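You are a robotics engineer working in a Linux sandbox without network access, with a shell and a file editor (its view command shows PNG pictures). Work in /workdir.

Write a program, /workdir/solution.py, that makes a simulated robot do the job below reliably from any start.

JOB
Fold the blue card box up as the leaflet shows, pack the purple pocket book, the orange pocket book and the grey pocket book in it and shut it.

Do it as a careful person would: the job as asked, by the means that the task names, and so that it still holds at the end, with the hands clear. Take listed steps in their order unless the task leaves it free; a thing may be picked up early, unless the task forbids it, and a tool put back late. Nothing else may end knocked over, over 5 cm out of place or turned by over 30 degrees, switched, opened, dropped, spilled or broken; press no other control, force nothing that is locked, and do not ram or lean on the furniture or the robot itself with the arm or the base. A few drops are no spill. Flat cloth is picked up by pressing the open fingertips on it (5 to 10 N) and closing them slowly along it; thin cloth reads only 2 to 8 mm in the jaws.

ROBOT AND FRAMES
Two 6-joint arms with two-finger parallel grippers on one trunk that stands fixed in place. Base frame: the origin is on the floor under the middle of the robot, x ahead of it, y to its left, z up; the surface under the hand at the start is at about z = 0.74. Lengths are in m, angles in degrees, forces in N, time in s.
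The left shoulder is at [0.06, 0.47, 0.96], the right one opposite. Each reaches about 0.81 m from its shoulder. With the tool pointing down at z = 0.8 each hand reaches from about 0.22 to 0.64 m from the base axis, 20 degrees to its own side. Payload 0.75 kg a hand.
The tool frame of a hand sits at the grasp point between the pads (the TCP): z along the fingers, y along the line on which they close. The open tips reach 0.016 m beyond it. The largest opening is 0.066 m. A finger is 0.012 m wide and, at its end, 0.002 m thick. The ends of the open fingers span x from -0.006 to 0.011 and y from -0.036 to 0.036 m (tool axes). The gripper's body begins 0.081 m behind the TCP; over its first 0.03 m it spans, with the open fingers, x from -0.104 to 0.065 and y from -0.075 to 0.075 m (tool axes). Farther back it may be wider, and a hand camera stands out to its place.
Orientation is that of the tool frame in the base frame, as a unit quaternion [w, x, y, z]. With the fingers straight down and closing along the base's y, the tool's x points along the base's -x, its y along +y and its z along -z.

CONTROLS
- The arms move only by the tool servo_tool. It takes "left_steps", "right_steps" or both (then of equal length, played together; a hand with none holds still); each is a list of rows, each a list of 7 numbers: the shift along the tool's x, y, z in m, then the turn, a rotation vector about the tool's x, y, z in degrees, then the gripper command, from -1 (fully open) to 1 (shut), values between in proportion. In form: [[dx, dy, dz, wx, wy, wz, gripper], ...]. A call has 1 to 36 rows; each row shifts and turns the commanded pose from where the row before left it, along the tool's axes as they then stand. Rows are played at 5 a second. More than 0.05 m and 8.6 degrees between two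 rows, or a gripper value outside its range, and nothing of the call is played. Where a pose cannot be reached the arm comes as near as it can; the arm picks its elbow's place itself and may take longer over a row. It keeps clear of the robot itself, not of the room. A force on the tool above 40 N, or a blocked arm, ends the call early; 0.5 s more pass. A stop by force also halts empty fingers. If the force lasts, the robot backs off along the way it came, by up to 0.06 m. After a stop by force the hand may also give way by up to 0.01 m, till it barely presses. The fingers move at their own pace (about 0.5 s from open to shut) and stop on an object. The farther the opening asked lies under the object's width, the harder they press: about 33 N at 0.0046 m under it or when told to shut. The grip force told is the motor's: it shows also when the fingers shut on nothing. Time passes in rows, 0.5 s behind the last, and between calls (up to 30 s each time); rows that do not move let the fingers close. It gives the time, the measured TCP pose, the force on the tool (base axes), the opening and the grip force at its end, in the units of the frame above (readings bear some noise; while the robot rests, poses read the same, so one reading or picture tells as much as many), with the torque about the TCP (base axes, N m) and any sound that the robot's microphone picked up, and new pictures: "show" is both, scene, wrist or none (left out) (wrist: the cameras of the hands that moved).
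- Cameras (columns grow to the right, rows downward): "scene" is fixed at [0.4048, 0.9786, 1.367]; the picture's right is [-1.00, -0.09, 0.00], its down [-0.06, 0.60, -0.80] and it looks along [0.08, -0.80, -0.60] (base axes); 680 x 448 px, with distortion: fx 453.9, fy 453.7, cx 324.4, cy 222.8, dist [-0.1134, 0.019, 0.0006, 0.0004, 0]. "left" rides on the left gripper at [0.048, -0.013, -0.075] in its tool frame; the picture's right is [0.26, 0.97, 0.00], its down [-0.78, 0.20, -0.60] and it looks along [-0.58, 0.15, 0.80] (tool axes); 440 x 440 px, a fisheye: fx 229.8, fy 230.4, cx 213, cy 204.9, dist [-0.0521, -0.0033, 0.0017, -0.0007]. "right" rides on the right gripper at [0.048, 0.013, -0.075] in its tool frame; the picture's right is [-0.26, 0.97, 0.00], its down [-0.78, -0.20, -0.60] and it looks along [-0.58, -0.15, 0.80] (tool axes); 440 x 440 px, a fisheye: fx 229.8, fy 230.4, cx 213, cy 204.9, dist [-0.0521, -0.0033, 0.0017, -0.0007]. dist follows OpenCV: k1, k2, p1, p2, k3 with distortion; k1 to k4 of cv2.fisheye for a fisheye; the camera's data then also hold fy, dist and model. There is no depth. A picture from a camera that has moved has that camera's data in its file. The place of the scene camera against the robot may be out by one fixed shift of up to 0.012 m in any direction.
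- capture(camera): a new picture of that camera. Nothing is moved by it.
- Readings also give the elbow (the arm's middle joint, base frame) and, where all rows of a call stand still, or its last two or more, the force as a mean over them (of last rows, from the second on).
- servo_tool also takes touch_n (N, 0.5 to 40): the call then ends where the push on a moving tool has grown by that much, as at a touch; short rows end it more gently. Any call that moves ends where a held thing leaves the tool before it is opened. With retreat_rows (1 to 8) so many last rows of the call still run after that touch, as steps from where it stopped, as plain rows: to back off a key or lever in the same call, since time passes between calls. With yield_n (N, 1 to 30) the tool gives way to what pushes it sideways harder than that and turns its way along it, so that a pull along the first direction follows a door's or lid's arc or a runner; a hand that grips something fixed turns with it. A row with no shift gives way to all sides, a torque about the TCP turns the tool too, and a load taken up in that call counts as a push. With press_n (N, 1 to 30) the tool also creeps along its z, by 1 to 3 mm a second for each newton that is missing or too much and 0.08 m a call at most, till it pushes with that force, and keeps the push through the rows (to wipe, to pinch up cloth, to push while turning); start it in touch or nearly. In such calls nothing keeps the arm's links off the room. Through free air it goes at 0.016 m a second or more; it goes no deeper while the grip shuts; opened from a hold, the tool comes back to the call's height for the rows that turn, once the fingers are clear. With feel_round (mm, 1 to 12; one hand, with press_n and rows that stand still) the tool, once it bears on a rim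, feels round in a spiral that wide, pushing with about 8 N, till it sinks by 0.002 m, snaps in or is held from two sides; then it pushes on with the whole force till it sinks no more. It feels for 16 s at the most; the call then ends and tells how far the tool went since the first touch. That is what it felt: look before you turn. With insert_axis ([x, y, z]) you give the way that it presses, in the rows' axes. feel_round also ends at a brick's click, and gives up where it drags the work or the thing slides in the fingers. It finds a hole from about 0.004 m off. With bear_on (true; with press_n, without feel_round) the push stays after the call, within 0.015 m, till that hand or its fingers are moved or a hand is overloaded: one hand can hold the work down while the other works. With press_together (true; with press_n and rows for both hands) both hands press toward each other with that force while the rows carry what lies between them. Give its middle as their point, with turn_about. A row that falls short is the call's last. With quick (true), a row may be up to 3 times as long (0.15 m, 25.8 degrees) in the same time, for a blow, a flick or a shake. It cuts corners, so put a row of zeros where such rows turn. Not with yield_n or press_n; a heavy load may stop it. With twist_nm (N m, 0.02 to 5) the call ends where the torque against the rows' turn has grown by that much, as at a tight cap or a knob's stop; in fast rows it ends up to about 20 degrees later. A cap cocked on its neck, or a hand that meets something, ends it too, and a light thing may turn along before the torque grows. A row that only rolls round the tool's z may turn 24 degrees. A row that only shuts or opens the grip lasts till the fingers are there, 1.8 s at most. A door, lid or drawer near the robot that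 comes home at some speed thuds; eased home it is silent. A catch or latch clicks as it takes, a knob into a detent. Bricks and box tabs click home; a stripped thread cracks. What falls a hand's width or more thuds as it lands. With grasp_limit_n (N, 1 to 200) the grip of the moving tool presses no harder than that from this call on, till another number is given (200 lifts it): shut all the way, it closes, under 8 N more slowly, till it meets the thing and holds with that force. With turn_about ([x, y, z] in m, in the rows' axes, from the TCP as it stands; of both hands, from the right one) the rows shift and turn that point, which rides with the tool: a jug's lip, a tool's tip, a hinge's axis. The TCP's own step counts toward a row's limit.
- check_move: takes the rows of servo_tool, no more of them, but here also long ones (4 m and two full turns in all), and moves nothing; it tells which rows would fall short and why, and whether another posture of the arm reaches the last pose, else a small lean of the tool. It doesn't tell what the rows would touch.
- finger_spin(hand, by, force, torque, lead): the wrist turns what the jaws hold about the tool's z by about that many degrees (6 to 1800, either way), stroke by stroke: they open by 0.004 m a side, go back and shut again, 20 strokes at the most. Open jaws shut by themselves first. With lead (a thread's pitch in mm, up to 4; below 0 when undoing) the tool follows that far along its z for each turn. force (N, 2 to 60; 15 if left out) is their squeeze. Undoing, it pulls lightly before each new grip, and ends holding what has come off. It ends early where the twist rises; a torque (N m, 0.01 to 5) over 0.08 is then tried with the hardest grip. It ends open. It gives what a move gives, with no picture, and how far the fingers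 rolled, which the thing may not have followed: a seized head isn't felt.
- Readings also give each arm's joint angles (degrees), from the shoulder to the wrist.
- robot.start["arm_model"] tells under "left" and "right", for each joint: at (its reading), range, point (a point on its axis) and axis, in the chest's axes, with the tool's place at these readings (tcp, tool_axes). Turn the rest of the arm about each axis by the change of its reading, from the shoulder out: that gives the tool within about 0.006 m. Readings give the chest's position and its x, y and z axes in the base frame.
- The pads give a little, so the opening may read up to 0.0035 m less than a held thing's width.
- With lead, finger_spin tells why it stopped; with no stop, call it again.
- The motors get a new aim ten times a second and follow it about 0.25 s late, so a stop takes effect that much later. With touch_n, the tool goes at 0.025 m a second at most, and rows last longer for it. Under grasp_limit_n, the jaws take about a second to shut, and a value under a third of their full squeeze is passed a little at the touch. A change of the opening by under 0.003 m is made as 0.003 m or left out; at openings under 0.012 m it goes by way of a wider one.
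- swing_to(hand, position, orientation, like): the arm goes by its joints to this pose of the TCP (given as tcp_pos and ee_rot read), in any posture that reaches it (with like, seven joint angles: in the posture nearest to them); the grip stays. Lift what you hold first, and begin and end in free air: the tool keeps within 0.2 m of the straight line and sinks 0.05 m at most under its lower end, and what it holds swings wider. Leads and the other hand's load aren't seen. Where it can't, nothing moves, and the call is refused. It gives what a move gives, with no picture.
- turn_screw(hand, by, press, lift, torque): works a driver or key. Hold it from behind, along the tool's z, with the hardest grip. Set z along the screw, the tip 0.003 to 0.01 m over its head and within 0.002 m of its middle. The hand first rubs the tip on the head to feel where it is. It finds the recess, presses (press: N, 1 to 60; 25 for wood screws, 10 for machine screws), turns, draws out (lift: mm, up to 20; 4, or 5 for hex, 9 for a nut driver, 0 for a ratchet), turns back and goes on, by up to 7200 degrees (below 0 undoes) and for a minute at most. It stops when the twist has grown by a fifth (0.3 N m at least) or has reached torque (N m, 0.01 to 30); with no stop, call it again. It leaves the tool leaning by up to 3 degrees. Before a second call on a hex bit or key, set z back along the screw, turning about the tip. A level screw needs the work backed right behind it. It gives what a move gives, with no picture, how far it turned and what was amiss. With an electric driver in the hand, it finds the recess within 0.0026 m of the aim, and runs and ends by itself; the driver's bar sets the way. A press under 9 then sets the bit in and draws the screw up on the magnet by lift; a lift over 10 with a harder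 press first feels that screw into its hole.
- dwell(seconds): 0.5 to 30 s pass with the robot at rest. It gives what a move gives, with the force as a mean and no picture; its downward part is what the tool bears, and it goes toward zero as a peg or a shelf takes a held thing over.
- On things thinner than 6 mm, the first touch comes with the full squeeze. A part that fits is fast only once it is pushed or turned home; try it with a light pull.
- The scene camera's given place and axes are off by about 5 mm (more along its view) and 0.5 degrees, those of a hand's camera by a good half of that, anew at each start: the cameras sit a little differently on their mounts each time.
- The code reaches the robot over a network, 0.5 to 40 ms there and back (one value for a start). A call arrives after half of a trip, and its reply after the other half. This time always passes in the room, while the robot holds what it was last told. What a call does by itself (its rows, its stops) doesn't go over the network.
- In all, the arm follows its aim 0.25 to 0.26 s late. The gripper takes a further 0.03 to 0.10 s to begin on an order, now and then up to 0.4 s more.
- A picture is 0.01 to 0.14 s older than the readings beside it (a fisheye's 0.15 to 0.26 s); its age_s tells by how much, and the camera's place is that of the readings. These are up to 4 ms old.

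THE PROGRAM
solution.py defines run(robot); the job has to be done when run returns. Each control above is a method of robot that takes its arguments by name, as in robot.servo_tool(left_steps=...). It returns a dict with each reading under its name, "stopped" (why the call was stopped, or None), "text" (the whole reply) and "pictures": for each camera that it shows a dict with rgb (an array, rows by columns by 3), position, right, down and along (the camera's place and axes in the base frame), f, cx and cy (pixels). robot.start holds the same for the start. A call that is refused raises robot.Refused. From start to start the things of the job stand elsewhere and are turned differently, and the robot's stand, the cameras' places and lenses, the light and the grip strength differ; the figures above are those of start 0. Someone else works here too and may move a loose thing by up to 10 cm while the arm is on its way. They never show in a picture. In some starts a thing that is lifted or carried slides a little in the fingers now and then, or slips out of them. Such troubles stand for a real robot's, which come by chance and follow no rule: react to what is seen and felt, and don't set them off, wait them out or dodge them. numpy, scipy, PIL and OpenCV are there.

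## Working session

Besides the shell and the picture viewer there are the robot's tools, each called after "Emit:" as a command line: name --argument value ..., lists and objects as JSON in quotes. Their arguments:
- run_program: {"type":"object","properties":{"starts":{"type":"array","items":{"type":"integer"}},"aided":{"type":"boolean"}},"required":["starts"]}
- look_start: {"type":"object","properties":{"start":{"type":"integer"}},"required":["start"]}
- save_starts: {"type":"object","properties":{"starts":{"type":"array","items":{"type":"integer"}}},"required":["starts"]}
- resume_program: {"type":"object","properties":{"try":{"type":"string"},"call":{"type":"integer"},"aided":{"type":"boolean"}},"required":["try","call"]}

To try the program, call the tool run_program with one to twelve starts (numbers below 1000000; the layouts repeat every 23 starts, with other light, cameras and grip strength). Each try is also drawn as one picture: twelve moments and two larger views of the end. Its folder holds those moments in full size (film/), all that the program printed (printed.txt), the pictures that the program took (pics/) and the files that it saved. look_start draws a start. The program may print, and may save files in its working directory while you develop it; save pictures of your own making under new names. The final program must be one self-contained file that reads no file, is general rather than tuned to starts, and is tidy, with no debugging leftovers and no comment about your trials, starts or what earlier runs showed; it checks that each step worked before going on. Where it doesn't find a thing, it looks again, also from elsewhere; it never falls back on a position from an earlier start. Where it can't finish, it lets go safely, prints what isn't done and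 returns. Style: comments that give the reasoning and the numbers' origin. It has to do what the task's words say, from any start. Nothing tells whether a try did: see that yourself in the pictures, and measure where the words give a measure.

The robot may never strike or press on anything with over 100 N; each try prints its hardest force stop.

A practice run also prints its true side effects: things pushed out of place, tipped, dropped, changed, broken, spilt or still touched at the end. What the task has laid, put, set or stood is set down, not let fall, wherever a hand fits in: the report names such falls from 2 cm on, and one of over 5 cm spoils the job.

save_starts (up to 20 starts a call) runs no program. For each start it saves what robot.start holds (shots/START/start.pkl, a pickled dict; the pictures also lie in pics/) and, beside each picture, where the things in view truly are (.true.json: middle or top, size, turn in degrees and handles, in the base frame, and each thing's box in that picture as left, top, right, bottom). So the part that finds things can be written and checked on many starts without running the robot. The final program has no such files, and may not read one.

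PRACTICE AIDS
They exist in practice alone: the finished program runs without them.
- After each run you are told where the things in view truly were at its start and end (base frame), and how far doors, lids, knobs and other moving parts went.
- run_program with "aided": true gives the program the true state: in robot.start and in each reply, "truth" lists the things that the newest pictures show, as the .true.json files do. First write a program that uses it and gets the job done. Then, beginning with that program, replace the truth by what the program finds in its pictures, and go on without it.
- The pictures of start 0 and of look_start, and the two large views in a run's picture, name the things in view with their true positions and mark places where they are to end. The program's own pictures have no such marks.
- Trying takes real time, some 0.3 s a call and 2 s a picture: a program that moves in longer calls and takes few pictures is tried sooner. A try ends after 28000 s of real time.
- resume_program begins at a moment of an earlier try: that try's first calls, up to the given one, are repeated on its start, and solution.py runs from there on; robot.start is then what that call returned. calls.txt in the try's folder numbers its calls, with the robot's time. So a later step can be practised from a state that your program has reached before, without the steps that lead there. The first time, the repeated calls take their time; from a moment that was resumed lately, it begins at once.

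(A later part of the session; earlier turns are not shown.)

```bash
cd /workdir && cat src/30_cam.py src/35_box.py src/40_blank.py
```

```text
# --------------------------------------------------------------------------------------- cameras

class Camera:
    """A picture together with the camera that took it."""

    def __init__(self, picture):
        self.rgb = self.raw = np.asarray(picture["rgb"], np.float32)
        u, _, v = np.linalg.svd(np.column_stack([picture[k] for k in ("right", "down", "along")]))
        self.pose = pose(u @ v, np.array(picture["position"]) * 1000)
        self.focal = vec(picture["f"], picture.get("fy", picture["f"]))
        self.centre = vec(picture["cx"], picture["cy"])
        self.dist = np.r_[picture.get("dist", []), np.zeros(5)]
        self.fisheye = picture.get("model") == "fisheye"
        wood = self.rgb[(blueness(self.rgb) < -0.15) & (self.rgb.sum(-1) > 200)]
        self.wood = np.median(wood, 0) if len(wood) > 200 else vec(220, 155, 80)

    def placed(self, T):
        other = copy.copy(self)
        other.pose = T
        return other

    def project(self, points, T=None):
        T = self.pose if T is None else T
        x, y, z = np.moveaxis((np.asarray(points, float) - T[:3, 3]) @ T[:3, :3], -1, 0)
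        k = self.dist
        if self.fisheye:
            r = np.hypot(x, y) + 1e-9
            t = np.minimum(np.arctan2(r, z), 1.5)
            t2 = t * t
            s = t * (1 + t2 * (k[0] + t2 * (k[1] + t2 * (k[2] + t2 * k[3])))) / r
            u, v = x * s, y * s
        else:
            x, y = x / np.maximum(z, 1.0), y / np.maximum(z, 1.0)
            r2 = np.minimum(x * x + y * y, 2.0)
            s = 1 + r2 * (k[0] + r2 * (k[1] + r2 * k[4]))
            u = x * s + 2 * k[2] * x * y + k[3] * (r2 + 2 * x * x)
            v = y * s + k[2] * (r2 + 2 * y * y) + 2 * k[3] * x * y
        return np.stack([u, v], -1) * self.focal + self.centre

    def sample(self, image, pixels):
        return map_coordinates(image, [pixels[..., 1], pixels[..., 0]], order=1)

    def tint(self, rgb):
        """Red over green, blue over green and brightness, as logarithms relative to the table's."""
        ratio = np.log((rgb + 5) / (self.wood + 5))
        return np.stack([ratio[..., 0] - ratio[..., 1], ratio[..., 2] - ratio[..., 1], ratio.mean(-1)], -1)

    def plan_view(self, frame, low, high, step):
        """The picture laid on the xy plane of a frame; rows run along y, columns along x."""
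        gx, gy = np.meshgrid(np.arange(low[0], high[0], step), np.arange(low[1], high[1], step))
        pixels = self.project(apply(frame, np.stack([gx, gy, 0 * gx], -1))).astype(np.float32)
        return cv2.remap(self.rgb, pixels[..., 0], pixels[..., 1], cv2.INTER_LINEAR)


def blueness(rgb):
    """About +0.3 on the card, -0.35 on the wood and 0 on grey and black, in any light."""
    return (rgb[..., 2] - rgb[..., 0]) / (rgb.sum(-1) + 20)


# ------------------------------------------------------------------------------- the box's model

def mirrored(half):
    return half + [(-x, y) for x, y in half[::-1]]


# Each panel of the flat blank: the panel it hangs on, the way out from its crease, the crease's
# distance from the box's middle, and its outline. All were measured in hand camera pictures.
PANELS = {
    "base": (None, None, 0, mirrored([(106.5, -64), (106.5, 64)])),
    "front wall": ("base", -Y, 64, mirrored([(106.2, -112.1), (106.2, -64)])),
    "wall top": ("front wall", -Y, 112.1, mirrored([(104.2, -118.9), (106.2, -112.1)])),
    "inner wall": ("wall top", -Y, 118.9, mirrored([(101, -165.3), (104.2, -118.9)])),
    "back wall": ("base", Y, 64, mirrored([(106.2, 64), (106.2, 112.1)])),
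    "lid": ("back wall", Y, 112.1, mirrored([(102.2, 112.1), (102.2, 230)])),
    "lid flap": ("lid", Y, 230, mirrored([(96.3, 230), (86.3, 269.1)])),
}
for hand, sign in (("left", -1), ("right", 1)):
    for part, parent, outward, crease, outline in (
            ("side", "base", sign * X, 106.5, [(106.5, -60.8), (154.8, -60.8), (154.8, 60.8), (106.5, 60.8)]),
            ("front ear", hand + " side", -Y, 60.8,
             [(109.8, -120.7), (143.5, -120.7), (153, -100), (153, -60.8), (109.8, -60.8)]),
            ("back ear", hand + " side", Y, 60.8, [(110, 60.8), (152.8, 60.8), (152.8, 95.3), (143.2, 116), (110, 116)]),
            ("lid wing", "lid", sign * X, 102, [(102, 117.5), (115, 122.4), (126.7, 134.7), (137.2, 151.8),
                                                (142, 164.5), (142, 207.8), (102, 222.8)])):
        PANELS[hand + " " + part] = (parent, outward, crease, [(sign * x, y) for x, y in outline[::sign]])


def depth(name):
    """From a panel's crease to its far edge."""
    _, outward, crease, outline = PANELS[name]
    return (np.array(outline) @ outward[:2]).max() - crease


class Box:
    """Where the box lies and how far each crease is folded. All methods work in the box frame."""

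    def __init__(self, place, angles=None):
        self.place = place
        self.angles = {**dict.fromkeys(PANELS, 0.0), **(angles or {})}

    def folded(self, angles):
        """A copy with some creases at other angles."""
        return Box(self.place, {**self.angles, **angles})

    def frame(self, name):
        """Takes a panel's points from the flat blank to where they now are."""
        parent, outward, crease, _ = PANELS[name]
        if parent is None:
            return np.eye(4)
        fold = rot(vec(outward[1], -outward[0], 0) * self.angles[name])
        return self.frame(parent) @ about(outward * crease + Z * CARD / 2, fold)

    def crease(self, name):
        """A frame on a crease: x out along the unfolded panel, z out of the card's inner face.

        On a wing it lies opposite the straight part of the wing's edge."""
        parent, outward, crease, _ = PANELS[name]
        R = np.column_stack([outward, np.cross(Z, outward), Z])
        return self.frame(parent) @ pose(R, outward * crease + Z * CARD / 2 + Y * 186 * name.endswith("wing"))

    def edge(self, name):
        """A point on a panel's far edge."""
        _, outward, crease, _ = PANELS[name]
        return apply(self.frame(name), outward * (crease + depth(name)) + Z * CARD / 2)

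    def corners(self):
        """For each panel, the corners of both its faces."""
        return [apply(self.frame(name), [(x, y, z) for z in (0, CARD) for x, y in panel[3]])
                for name, panel in PANELS.items()]


# --------------------------------------------------------------------------------- the flat blank

# The box frame has its origin on the table under the middle of the base, x along the base's long
# side and y towards the lid. The outline (right half) was measured in hand camera pictures.
CARD = 3.0
HALF_OUTLINE = [(0, -165.3), (42, -165.3), (43, -168.2), (75, -168.2), (76, -165.3), (101, -165.3),
                (104.2, -119), (106.2, -112), (106.2, -64), (109.8, -64), (109.8, -120.7),
                (143.5, -120.7), (153, -100), (153, -61), (154.8, -61), (154.8, 61), (152.8, 61),
                (152.8, 95.3), (143.2, 116), (110, 116), (110, 64), (106.2, 64), (106.2, 112),
                (102.2, 112), (102.2, 117.5), (115, 122.4), (126.7, 134.7), (137.2, 151.8),
                (142, 164.5), (142, 207.8), (102.2, 222.8), (102.2, 230), (96.3, 230), (86.3, 269.1),
                (0, 269.1)]
OUTLINE = np.array(HALF_OUTLINE + [(-x, y) for x, y in HALF_OUTLINE[-2:0:-1]], float)
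SLOTS = [np.array([(x, -60), (x, -55.3), (x + 36, -55.3), (x + 36, -60)]) for x in (41, -77)]


def edge_samples(polygon, spacing=3.0):
    """Points along the longer edges of an anticlockwise polygon, with their outward normals."""
    points, normals = [], []
    for a, b in zip(polygon, np.roll(polygon, -1, 0)):
        length = np.linalg.norm(b - a)
        if length >= 12:
            t = (b - a) / length
            for s in np.arange(3, length - 2.9, spacing):
                points.append([*(a + t * s), CARD])
                normals.append([t[1], -t[0], 0])
    return np.array(points), np.array(normals)


BLANK_EDGE, BLANK_NORMAL = (np.vstack(part) for part in zip(*map(edge_samples, [OUTLINE] + SLOTS)))


def match_blank(camera, centre, reach, yaws):
    """The place of the flat blank that best explains a picture's blue and wood, and its score."""
    step, half = 5.0, 300.0
    low, high = centre - reach - half, centre + reach + half
    blue = blueness(camera.plan_view(on_table(0, 0, 0), low, high + 1, step))
    evidence = (blue > 0.12).astype(np.float32) - (blue < -0.15)
    size = int(2 * half / step) + 1
    best = (-np.inf, None)
    for yaw in yaws:
        mask = np.zeros((size, size), np.uint8)
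        corners = (OUTLINE @ rot_z(yaw)[:2, :2].T + half) / step
        cv2.fillPoly(mask, [np.round(corners * 16).astype(np.int32)], 1, shift=4)
        template = 2.0 * mask - cv2.dilate(mask, np.ones((9, 9)))
        score = cv2.matchTemplate(evidence, template.astype(np.float32), cv2.TM_CCORR)
        row, column = np.unravel_index(np.argmax(score), score.shape)
        if score[row, column] / mask.sum() > best[0]:
            best = (score[row, column] / mask.sum(), on_table(*(low + half + step * vec(column, row)), yaw))
    return best


def nudged(T, x):
    """A pose shifted by x[:3] and turned about its own origin by x[3:], both in outer axes."""
    return pose(rot(x[3:6]) @ T[:3, :3], T[:3, 3] + x[:3])


def card_edge(camera, points, normals, radius):
    """Search the picture across some edge points for the steepest step from blue card to wood.

    Returns their pixels, their normals in the picture, the step's offset and whether one is there."""
    pixels = camera.project(points)
    tangent = camera.project(points + np.cross(Z, normals)) - pixels
    normal = tangent[:, ::-1] * [1, -1] / (np.linalg.norm(tangent, axis=1)[:, None] + 1e-9)
    normal *= np.sign(((camera.project(points + normals) - pixels) * normal).sum(1))[:, None]
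    s, index = np.arange(-radius - 2, radius + 2.01, 0.5), np.arange(len(points))
    line = pixels[:, None] + normal[:, None] * s[None, :, None]
    c = camera.sample(camera.rgb[..., 2] - camera.rgb[..., 0], line)
    b = camera.sample(camera.rgb.sum(-1) + 20, line) + 1e-3
    fall = c[:, 2:-6] - c[:, 6:-2]
    fits = (c[:, :-8] > 0.1 * b[:, :-8]) & (c[:, 8:] < -0.12 * b[:, 8:]) & (b[:, 8:] > 100)
    k = np.argmax(fall * fits * (1 - 0.3 * np.abs(s[4:-4]) / radius), 1)
    found = fits[index, k] & (k > 0) & (k < fall.shape[1] - 1) & (fall[index, k] > 20)
    k = np.clip(k, 1, fall.shape[1] - 2)
    before, peak, after = fall[index, k - 1], fall[index, k], fall[index, k + 1]
    between = np.clip(0.5 * (before - after) / np.minimum(before - 2 * peak + after, -1e-6), -1, 1)
    return pixels, normal, s[4:-4][k] + 0.5 * between, found


def fit_blank(camera, place):
    """Fit the camera's pose in the box frame to the flat blank's outline.

    Returns the pose, its information matrix and the number of edge points that agree with it."""
    T = inverse(place) @ camera.pose
    for radius in (20, 12, 6, 4, 3, 3):
        pixels, normal, offset, found = card_edge(camera.placed(T), BLANK_EDGE, BLANK_NORMAL, radius)
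        J = np.column_stack([((camera.project(BLANK_EDGE, nudged(T, d)) - pixels) * normal).sum(1) / 0.01
                             for d in 0.01 * np.eye(6)])
        damping = np.diag([0.003] * 3 + [0.02] * 3) * radius
        x = np.zeros(6)
        for n in range(8):
            weight = found / (1 + ((offset - J @ x) / max(0.4, 0.6 * radius / (2 + n))) ** 2)
            x = np.linalg.solve(J.T @ (J * weight[:, None]) + damping, J.T @ (weight * offset))
        T = nudged(T, x)
    return T, J.T @ (J * weight[:, None]), int((found & (np.abs(offset - J @ x) < 0.7)).sum())


def tip_corners(opening):
    return np.array([TIP_CORNER * (1, side, 1) + (0, side * opening / 2, 0) for side in (-1, 1)])


def find_tips(camera, mount):
    """The topmost pixels of the two fingertips, where they stand against the blue card."""
    blurred = cv2.GaussianBlur(camera.raw, (0, 0), 0.8)
    found = []
    for corner in tip_corners(camera.opening):
        x0, y0 = (camera.project(corner, mount) - (25, 35)).astype(int)
        patch = cv2.resize(blurred[y0:y0 + 70, x0:x0 + 50], None, fx=4, fy=4, interpolation=cv2.INTER_CUBIC)
        if blueness(patch[:20]).min() < 0.05:
            continue
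        contrast = patch[..., 2] - patch[..., 0]
        finger = contrast < (np.percentile(contrast[:40], 50) + np.percentile(contrast, 2)) / 2
        count, labels = cv2.connectedComponents(finger.astype(np.uint8))
        touching = labels[-1][labels[-1] > 0]
        if len(touching):
            rows, columns = np.nonzero(labels == np.bincount(touching).argmax())
            top = vec(columns[rows <= rows.min() + 1].mean(), rows.min())
            if 8 < top[0] < 192 and top[1] > 20:
                found.append((corner, (top + 0.5) / 4 - 0.5 + (x0, y0)))
    return found


def calibrate(arm, views, tips, box, doubt):
    """Joint offsets, camera mount and the blank's place that best explain all views of it."""
    whiten = [np.linalg.cholesky(np.linalg.inv(np.linalg.inv(info) + np.diag([0.04] * 3 + [0.0025] * 3))).T
              for _, _, info in views]

    def unpack(x):
        mount = pose(arm.given_mount[:3, :3] @ rot(x[9:12]), arm.given_mount[:3, 3] + x[6:9])
        return x[:6], mount, on_table(*(box[:2, 3] + x[12:14]), yaw_of(box) + x[14])

    def residuals(x):
        offsets, mount, place = unpack(x)
        # The errors to be expected, from the robot's description.
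        out = [x / vec(1, 1, 1, 4, 4, 4, 4, 4, 4, 0.4, 0.4, 0.4, doubt, doubt, doubt / 6)]
        for (camera, seen, _), W in zip(views, whiten):
            T = inverse(place) @ arm.forward(camera.joints + offsets) @ mount
            out.append(W @ np.r_[T[:3, 3] - seen[:3, 3], turn_of(T[:3, :3] @ seen[:3, :3].T)])
        out += [(views[0][0].project(corner, mount) - pixel) / 0.6 for corner, pixel in tips]
        return np.concatenate(out)

    x = gauss_newton(residuals, np.zeros(15))
    arm.offsets, arm.mount, place = unpack(x)
    return place, np.sqrt(np.mean(residuals(x) ** 2))
```

```bash
cd /workdir && cat src/45_books.py src/50_survey.py src/60_bench.py
```

```text
# ----------------------------------------------------------------------------------------- books

# A book's frame lies in the middle of its underside, with y along its long side.
BOOK = vec(54, 82, 17)
BOOK_CORNERS = np.array([(-1, -1, 0), (1, -1, 0), (1, 1, 0), (-1, 1, 0)]) * BOOK / 2
PACKING_ORDER = ("purple", "orange", "grey")
# The first two figures of Camera.tint for each thing, and how much each figure counts.
TINTS = {"wood": (0, 0), "card": (-0.73, 0.89), "purple": (0.03, 0.98), "orange": (0.22, -0.1), "grey": (-0.28, 0.52)}
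TINT_WEIGHT = vec(1, 0.6, 0.45)


def colour_masks(tint):
    """Which pixels show which thing. The fingers and the fisheye's rim are black and show none."""
    distance = [(((tint[..., :2] - t) * TINT_WEIGHT[:2]) ** 2).sum(-1) for t in TINTS.values()]
    nearest = np.where(tint[..., 2] > -1.2, np.argmin(distance, 0), len(TINTS))
    return {name: nearest == n for n, name in enumerate([*TINTS, "none"])}


def match_book(cover, ground, step, yaws):
    """The book-sized rectangle with most of `cover` in it and most of `ground` in a band round it.

    Returns its score, its middle in mm from the image's corner, and its yaw."""
    half = int(62 / step)
    grid = np.moveaxis(np.mgrid[-half:half + 1, -half:half + 1][::-1], 0, -1) * step
    best = (-np.inf, None, None)
    for yaw in yaws:
        outside = (np.abs(grid @ rot_z(yaw)[:2, :2]) - BOOK[:2] / 2).max(-1).astype(np.float32)
        inner = np.clip(0.5 - outside / step, 0, 1)
        band = np.clip(0.5 - (outside - 10) / step, 0, 1) - inner
        score = sum(cv2.matchTemplate(image.astype(np.float32), shape / shape.sum(), cv2.TM_CCORR)
                    for image, shape in ((cover, inner), (ground, band))) - 1
        row, column = np.unravel_index(np.argmax(score), score.shape)
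        if score[row, column] > best[0]:
            best = (score[row, column], (vec(column, row) + half) * step, yaw)
    return best


def find_book(camera, colour, frame, reach, step=3.0):
    """The pose of a book that lies on a frame's xy plane, within reach of its origin, and a score.

    The score is near 1 for a whole book in plain view and about 0 where there is none."""
    top = frame @ pose(p=Z * BOOK[2])
    low = -np.asarray(reach, float) * (1, 1) - 66
    masks = colour_masks(camera.tint(camera.plan_view(top, low, -low, step)))
    # Closing fills in the gilt lettering.
    cover = cv2.morphologyEx(masks[colour].astype(np.uint8), cv2.MORPH_CLOSE, np.ones((3, 3)))
    score, spot, yaw = match_book(np.maximum(cover, 0.4 * masks["none"]),
                                  (masks["wood"] | masks["card"]) + 0.5 * masks["none"], step, np.arange(0, 180, 8))
    # Once more and finely, with this cover's very colour, which tells it from its darker spine.
    low = low + spot - 74
    tint = camera.tint(camera.plan_view(top, low, low + 149, 1.0))
    own = np.median(tint[52:97, 52:97].reshape(-1, 3), 0)
    cover = np.exp(-(((tint - own) * TINT_WEIGHT / 0.16) ** 2).sum(-1))
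    _, spot, yaw = match_book(3 * cover, 2 - 2 * cover, 1.0, yaw + np.arange(-10, 10.1, 1))
    return frame @ pose(rot_z(yaw), (*(low + spot), 0)), score


# ----------------------------------------------------------------------- the box as it is folded

# Points along the rims of both faces of each panel, and points 1 mm farther along the rim.
RIMS = {}
for panel_name, panel in PANELS.items():
    rim, rim_normal = edge_samples(np.array(panel[3]), 4.0)
    RIMS[panel_name] = np.array([np.vstack([p, p - Z * CARD]) for p in (rim, rim + np.cross(Z, rim_normal))])


def cast(points, eye):
    """Where points appear on the table's plane, z = 0, when seen from `eye`."""
    return eye + (points - eye) * (eye[2] / np.maximum(eye[2] - points[..., 2:], 0.2 * eye[2]))


def silhouette(box, eye, low, size, step, move=np.eye(4)):
    """The box's outline on the table's plane as a mask."""
    mask = np.zeros((size, size), np.uint8)
    for corners in box.corners():
        cells = (cast(apply(move, corners), eye)[:, :2] - low) / step
        cv2.fillConvexPoly(mask, cv2.convexHull(np.round(cells * 16).astype(np.int32)), 1, shift=4)
    return mask


def match_box(camera, box, loose, reach, turn):
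    """The place, and the angles of the `loose` creases, whose outline best covers the blue.

    Also returns the share of the blue that this explains."""
    step, half = 2.5, 340.0
    low, size, margin = vec(-half, 50 - half), int(2 * half / step), int(reach / step)

    def evidence(margin):
        view = camera.plan_view(box.place, low - margin * step, low + (size + margin - 0.5) * step, step)
        masks = colour_masks(camera.tint(view))
        return masks["card"].astype(np.float32) - masks["wood"], apply(inverse(box.place), camera.pose[:3, 3])

    for _ in range(2 if loose else 1):
        (blue, eye), best = evidence(margin), (-np.inf, None)
        for yaw in np.arange(-turn, turn + 1, 2):
            turned = about(50 * Y, rot_z(yaw))
            mask = silhouette(box, eye, low, size, step, turned)
            score = cv2.matchTemplate(blue, mask.astype(np.float32), cv2.TM_CCORR)
            row, column = np.unravel_index(np.argmax(score), score.shape)
            if score[row, column] > best[0]:
                best = (score[row, column], pose(p=vec(column - margin, row - margin, 0) * step) @ turned)
        box = Box(box.place @ best[1], box.angles)
        (blue, eye), margin, turn = evidence(0), 6, 2
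        for name, angles in loose.items():
            # Of angles that look alike, the one nearest to what is expected wins.
            box = max((box.folded({name: a}) for a in angles), key=lambda other: (
                (blue * silhouette(other, eye, low, size, step)).sum() - 0.5 * abs(other.angles[name] - box.angles[name])))
    mask = silhouette(box, eye, low, size, step)
    near = cv2.dilate(mask, np.ones((21, 21))) > 0
    wrong = ((blue < 0) & (mask > 0)).sum() + ((blue > 0) & near & (mask == 0)).sum()
    return box, 1 - (wrong + 50) / (((blue > 0) & near).sum() + 50)


def fit_box(camera, box, loose):
    """Refine the place and the folded creases on the box's outline against the table."""
    names = [name for name in PANELS if box.angles[name] or name in loose]
    doubt = vec(5, 5, 2, *(8 if name in loose else 2 for name in names))
    camera = camera.placed(inverse(box.place) @ camera.pose)
    eye, low = camera.pose[:3, 3], vec(-400, -350)

    def model(x):
        return box.folded({name: box.angles[name] + a for name, a in zip(names, x[3:])}), pose(rot_z(x[2]), (*x[:2], 0))

    def rims(x):
        other, move = model(x)
        return cast(np.concatenate([apply(move @ other.frame(name), RIMS[name]) for name in PANELS], 1), eye)

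    x = np.zeros(len(doubt))
    for radius in (7, 5, 3, 2.5):
        (other, move), (points, ahead) = model(x), rims(x)
        normals = np.cross(ahead - points, Z)
        normals /= np.linalg.norm(normals, axis=1)[:, None] + 1e-9
        mask = silhouette(other, eye, low, 1600, 0.5, move)
        out, back = (camera.sample(mask, ((points + d * normals)[:, :2] - low) / 0.5).astype(int) for d in (0.8, -0.8))
        outer = out != back
        pixels, normal, offset, found = card_edge(camera, points[outer], (normals * (back - out)[:, None])[outer], radius)
        J = np.column_stack([((camera.project(rims(x + d)[0][outer]) - pixels) * normal).sum(1) / 0.05
                             for d in 0.05 * np.eye(len(x))])
        change = np.zeros(len(x))
        for n in range(8):
            # Neighbouring points err alike, so each counts as a measurement to no better than 1 px.
            weight = found / (1 + ((offset - J @ change) / max(0.6, radius / (1 + n))) ** 2)
            change = np.linalg.solve(J.T @ (J * weight[:, None]) + np.diag(doubt ** -2.0),
                                     J.T @ (weight * offset) - x / doubt ** 2)
        x += change
    other, move = model(x)
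    return Box(box.place @ move, other.angles), int((found & (np.abs(offset - J @ change) < 1)).sum())


# ------------------------------------------------------------------------------------- the table

def hull(points):
    return cv2.convexHull(np.asarray(points, np.float32)[:, :2].copy())


def inside(polygon, points):
    """How far the outermost of some points lies inside a polygon."""
    return min(cv2.pointPolygonTest(polygon, (float(p[0]), float(p[1])), True) for p in points)


class Table:
    """A map of where the table is bare."""
    STEP, LOW, HIGH = 3.0, vec(100, -700), vec(900, 900)

    def __init__(self, cameras, blank, books):
        bare = seen = 0
        cells = np.stack(np.meshgrid(*(np.arange(a, b, self.STEP) for a, b in zip(self.LOW, self.HIGH))), -1)
        for camera in cameras:
            tint = camera.tint(camera.plan_view(on_table(0, 0, 0), self.LOW, self.HIGH, self.STEP))
            masks, eye = colour_masks(tint), camera.pose[:3, 3]
            steep = np.linalg.norm(cells - eye[:2], axis=-1) < 1.3 * (eye[2] - TABLE)
            # Wooden things differ from the table only in being lighter or darker than it.
            shade = np.clip(tint[..., 2] * 80 + 128, 0, 255).astype(np.uint8)
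            odd = ~masks["wood"] | (cv2.absdiff(shade, cv2.medianBlur(shade, 21)) > 16)
            # Seams and knots in the wood are too thin to fill much of a 15 mm square.
            odd = cv2.blur(odd.astype(np.float32), (5, 5)) > 0.35
            valid = steep & (cv2.dilate(masks["none"].astype(np.uint8), np.ones((5, 5))) == 0)
            bare, seen = bare + (valid & ~odd), seen + valid
        free = (bare > 0.5 * seen).astype(np.uint8)
        outline = apply(blank, np.c_[OUTLINE, np.zeros(len(OUTLINE))])
        for corners in [outline] + [apply(book, BOOK_CORNERS) for book in books]:
            self.paint(free, corners, 1, 21)
        self.free = free
        # Only where the blank lay flat is the table sure to bear a press. The box may also hang over
        # the table's edges between there and the robot's left arm.
        self.firm = hull(outline)
        self.air = np.zeros_like(free)
        self.paint(self.air, np.vstack([outline + (x, y, 0) for x in (0, -300) for y in (0, 300)]), 1, 21)
        self.paint(self.air, cells[cv2.erode(free, np.ones((21, 21))) > 0], 0, 0)

    def paint(self, image, points, value, margin):
        polygon = ((hull(points) - self.LOW) / self.STEP).astype(np.int32)
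        cv2.fillConvexPoly(image, polygon, value)
        cv2.polylines(image, [polygon], True, value, int(2 * margin / self.STEP) + 1)

    def room(self, things, overhang):
        """A function that tells how far the nearest of some points is from anything in the way."""
        free = self.free | self.air if overhang else self.free.copy()
        for corners in things:
            self.paint(free, corners, 0, 0)
        distance = cv2.distanceTransform(free, cv2.DIST_L2, 5) * self.STEP
        return lambda points: map_coordinates(distance, ((points[:, :2] - self.LOW) / self.STEP).T[::-1], order=0).min()


# ------------------------------------------------------------- looking, reaching, moving the box

def up(height):
    return pose(p=Z * height)


class Bench:
    """Both arms and all that is known of the scene."""

    def __init__(self, robot):
        self.link = Link(robot)
        self.left, self.right = Arm(self.link, "left"), Arm(self.link, "right")
        self.box = self.table = None
        self.books = {}       # books on the table, in the base frame
        self.aboard = {}      # books on the box, in the box frame
        self.locked = False   # whether the front wall's tabs are home

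    def use(self, arm):
        """Clear the other arm out of this one's way."""
        (self.right if arm is self.left else self.left).park()
        return arm

    def survey(self, arm, place, doubt):
        """Look at the flat blank from several postures, and calibrate the arm on its known outline."""
        middle = apply(place, (0, 25, 0))
        heading = rot_z(atan2(*(middle - arm.shoulder)[1::-1]))
        views, tips = [], []
        # The tool's lean sideways and towards the shoulder, its spin and its distance.
        for side, lean, spin, distance in ((0, 0, 0, 200), (0, -30, 0, 190), (35, 0, -60, 160), (0, 15, -85, 130),
                                           (-35, 0, 0, 160), (-20, -15, 85, 150), (0, 15, 60, 130), (0, 0, 0, 100)):
            # A blank that is out of reach is looked at from farther back and more aslant.
            for far in np.linspace(0, 1, 21):
                R = heading @ rot((side * (1 - 0.7 * far), lean - (55 + lean) * far, 0)) @ rot_z(spin) @ DOWN
                T = tool_at(middle, R, vec(-10 + 50 * far, 0, distance + 280 * far))
                if arm.ease([T]) > 4:
                    arm.travel(T, 50)
                    camera = arm.look()
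                    _, rough = match_blank(camera, place[:2, 3], vec(110, 110), yaw_of(place) + np.arange(-12, 13, 2))
                    seen, information, agreeing = fit_blank(camera, rough)
                    if agreeing > 120:
                        views.append((camera, seen, information))
                        tips += find_tips(camera, arm.mount)
                    break
        if len(views) < 4:
            raise Failed("the %s hand's camera does not see the blank" % arm.name)
        place, misfit = calibrate(arm, views, tips, place, doubt)
        say(arm.name, len(views), len(tips), misfit, arm.offsets, arm.mount[:3, 3])
        # Views that disagree mean that the blank was moved in between.
        if misfit > 4:
            raise Failed("the views of the blank do not agree")
        return place, [camera.placed(arm.forward(camera.joints + arm.offsets) @ arm.mount) for camera, _, _ in views]

    def find_things(self):
        """Find the blank, calibrate both arms, find the books and map the table."""
        self.right.park()
        scene = Camera(self.link.call("capture", camera="scene")["pictures"]["scene"])
        _, place = match_blank(scene, vec(430, 50), vec(250, 550), np.arange(0, 360, 4))
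        place, cameras = self.survey(self.left, place, 30)
        self.survey(self.use(self.right), place, 0.3)
        self.box = Box(place)
        cameras += self.find_books(PACKING_ORDER)
        self.table = Table(cameras, place, self.books.values())

    def find_books(self, colours):
        """Look over the whole table in reach, then closely at the likeliest places of each book."""
        cameras, guesses = [], {colour: [] for colour in colours}
        for x, y in ((350, -130), (580, -130), (580, -380), (350, -380), (350, 120), (580, 120), (580, 370), (350, 370)):
            arm = self.use(self.right if y < 0 else self.left)
            T = arm.view_pose(vec(x, y, TABLE), 300, Y)
            if T is not None:
                arm.go(T, 200, WIDE)
                cameras.append(arm.look())
                for colour in colours:
                    guesses[colour].append(find_book(cameras[-1], colour, on_table(x, y, 0), (170, 280)))
        for colour in colours:
            ranked = sorted(guesses[colour], key=lambda guess: -guess[1])
            say(colour, [(round(float(s), 2), *B[:2, 3].astype(int).tolist()) for B, s in ranked[:4]])
            for book, score in ranked[:4]:
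                book = book if score > 0.78 else self.inspect(colour, book)
                if book is not None:
                    self.books[colour] = book
                    self.aboard.pop(colour, None)
                    break
            else:
                raise Failed("the %s book is nowhere to be seen" % colour)
        return cameras

    def inspect(self, colour, book):
        """Look down on a place with the nearer arm; the book's pose if it lies thereabouts."""
        arm = self.use(self.right if book[1, 3] < 0 else self.left)
        T = arm.view_pose(book[:3, 3], 230, Y)
        if T is None:
            return None
        arm.go(T, 160, WIDE)
        book, score = find_book(arm.look(), colour, book, 130)
        return book if score > 0.65 else None

    def headroom(self):
        """A height over the table at which the fingertips clear the box."""
        return max(100, np.vstack(self.box.corners())[:, 2].max() + 30)

    def see(self, loose=None, focus=(0, 30, 0)):
        """Look at the box and update its place and angles. `loose` gives angles to try for creases."""
        arm, loose = self.left, loose or {}
        for attempt in range(3):
            across = arm.here()[:3, 1] if attempt == 0 else self.box.place[:3, 2 - attempt]
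            T = arm.view_pose(apply(self.box.place, focus), self.headroom() + 110 + 40 * attempt, across)
            if T is None:
                continue
            arm.go(T, self.headroom(), WIDE)
            arm.follow([(T, WIDE)])
            camera = arm.look()
            # The wider search is for a box that was pushed aside.
            for reach, turn in ((30, 4), (130, 36)):
                box, agreement = match_box(camera, self.box, loose, reach, turn)
                if agreement > 0.85:
                    box, agreeing = fit_box(camera, box, loose)
                    if agreeing > 50:
                        self.box = box
                        return
        raise Failed("the box does not look as it should")

    def reach(self, *needs, pressed=()):
        """Make sure that the arms can do some moves, if need be by sliding the box on the table.

        Each need is (arm, options, way), where way(option) lists tool poses in the box frame.
        `pressed` lists points that the table has to bear. Returns the best option of each need."""
        needs = [(arm, [(option, way(option)) for option in options]) for arm, options, way in needs]

        def feasible(place, room):
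            return all(any(arm.ease(place @ T for T in way) > room for _, way in ways) for arm, ways in needs)

        def merit(arm, way):
            # Of the options that are easy enough, the one with the least swing of the joints wins.
            room = arm.ease(self.box.place @ T for T in way)
            return room if room < 8 else min(room, 25) + 10 - np.abs(arm.joints(self.box.place @ way[0]) - arm.aim).max() / 36

        for _ in range(4):
            if feasible(self.box.place, 1) and self.borne(self.box.place, pressed, 0):
                return [max(ways, key=lambda item: merit(arm, item[1]))[0] for arm, ways in needs]
            places = list(self.places(pressed))
            goal = next((place for room in (10, 4) for place in places if feasible(place, room)), None)
            if goal is None:
                break
            self.slide(goal)
        raise Failed("the box cannot be brought within reach")

    def borne(self, place, pressed, margin):
        """Whether the table bears the box, its books and the points that are pressed."""
        middle = np.mean([(0, 30, 0)] + [book[:3, 3] for book in self.aboard.values()], 0)
        return (inside(self.table.firm, [apply(place, middle)]) > 45 + margin
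                and all(inside(self.table.firm, [apply(place, p)]) > margin for p in pressed))

    def places(self, pressed):
        """The places to which the box can safely be slid, the nearest first."""
        start, corners = self.box.place, np.vstack(self.box.corners())
        rim = np.vstack([apply(self.box.frame(name), RIMS[name][0, ::5]) for name in PANELS] + [corners])
        room = self.table.room([apply(book, BOOK_CORNERS) for book in self.books.values()], overhang=True)
        least_room = min(12, room(apply(start, rim)))
        least_x = min(STAND_FRONT + 20, apply(start, corners)[:, 0].min())
        shifts = np.arange(-195, 196, 15)
        places = [pose(p=(x, y, 0)) @ start @ about(50 * Y, rot_z(turn)) for x in shifts for y in shifts for turn in range(-40, 41, 10)]
        for place in sorted(places, key=lambda place: (apply(place - start, corners[::4]) ** 2).sum()):
            if (apply(place, corners)[:, 0].min() >= least_x and self.borne(place, pressed, 12)
                    and all(room(apply(T, rim)) >= max(least_room, 3) for T in (place, blend(start, place, 0.5)))):
                yield place

    def slide(self, goal):
        """Slide the box: by its front wall once that is locked, before that by pressing on its base."""
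        arm, start = self.use(self.left), self.box.place
        say("slide", goal[:2, 3], round(yaw_of(goal)))
        if self.locked:
            holds = [tool_at((0, WALL_MIDDLE, 22), rot_y(tilt) @ axes(-Z, way * Y)) for tilt in (0, -25, 25) for way in (1, -1)]
        else:
            holds = [tool_at((0, y, CARD - 0.2), rot_z(spin) @ DOWN) for y in (25, 80) for spin in (0, 180)]
        holds = [T for T in holds if arm.ease([up(100) @ start @ T, start @ T, goal @ T, up(100) @ goal @ T]) > 0]
        if not holds:
            raise Failed("the box is out of reach")
        hold = holds[0]
        if self.locked:
            self.approach(up(38) @ hold, 30)
            self.play([(hold, None)], speed=10)
            self.play([(hold, 0)], rest=2, grasp_limit_n=200)
            arm.follow([(goal @ hold, None)], speed=10, turn_speed=3)
            arm.follow([(goal @ hold, 30)], rest=1)
        else:
            self.approach(up(4) @ hold, WIDE)
            self.play([(hold, None)], speed=2)
            # The pads grip the card twice as well as the table does, which resists with about 4 N.
            drag = 4 * unit((goal @ hold - start @ hold)[:3, 3] + 1e-6)
            arm.follow([(start @ hold, None), (goal @ hold, None)], push=drag - 10 * Z, speed=8, turn_speed=3)
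        arm.follow([(goal @ hold, None), (up(70) @ goal @ hold, None)])
        self.box.place = goal
        self.see()

    def approach(self, T, opening, arm=None):
        """Come down from above to a pose in the box frame."""
        arm, T = arm or self.left, self.box.place @ T
        arm.go(T, self.headroom(), opening)
        arm.move(T, opening, speed=20, within=1.0)

    def play(self, stops, push=(0, 0, 0), arm=None, **options):
        """Arm.follow for poses and a push in the box frame."""
        place = self.box.place
        (arm or self.left).follow([(place @ T, opening) for T, opening in stops], push=place[:3, :3] @ push, **options)

    def wait(self, seconds):
        self.link.call("dwell", seconds=seconds)
```

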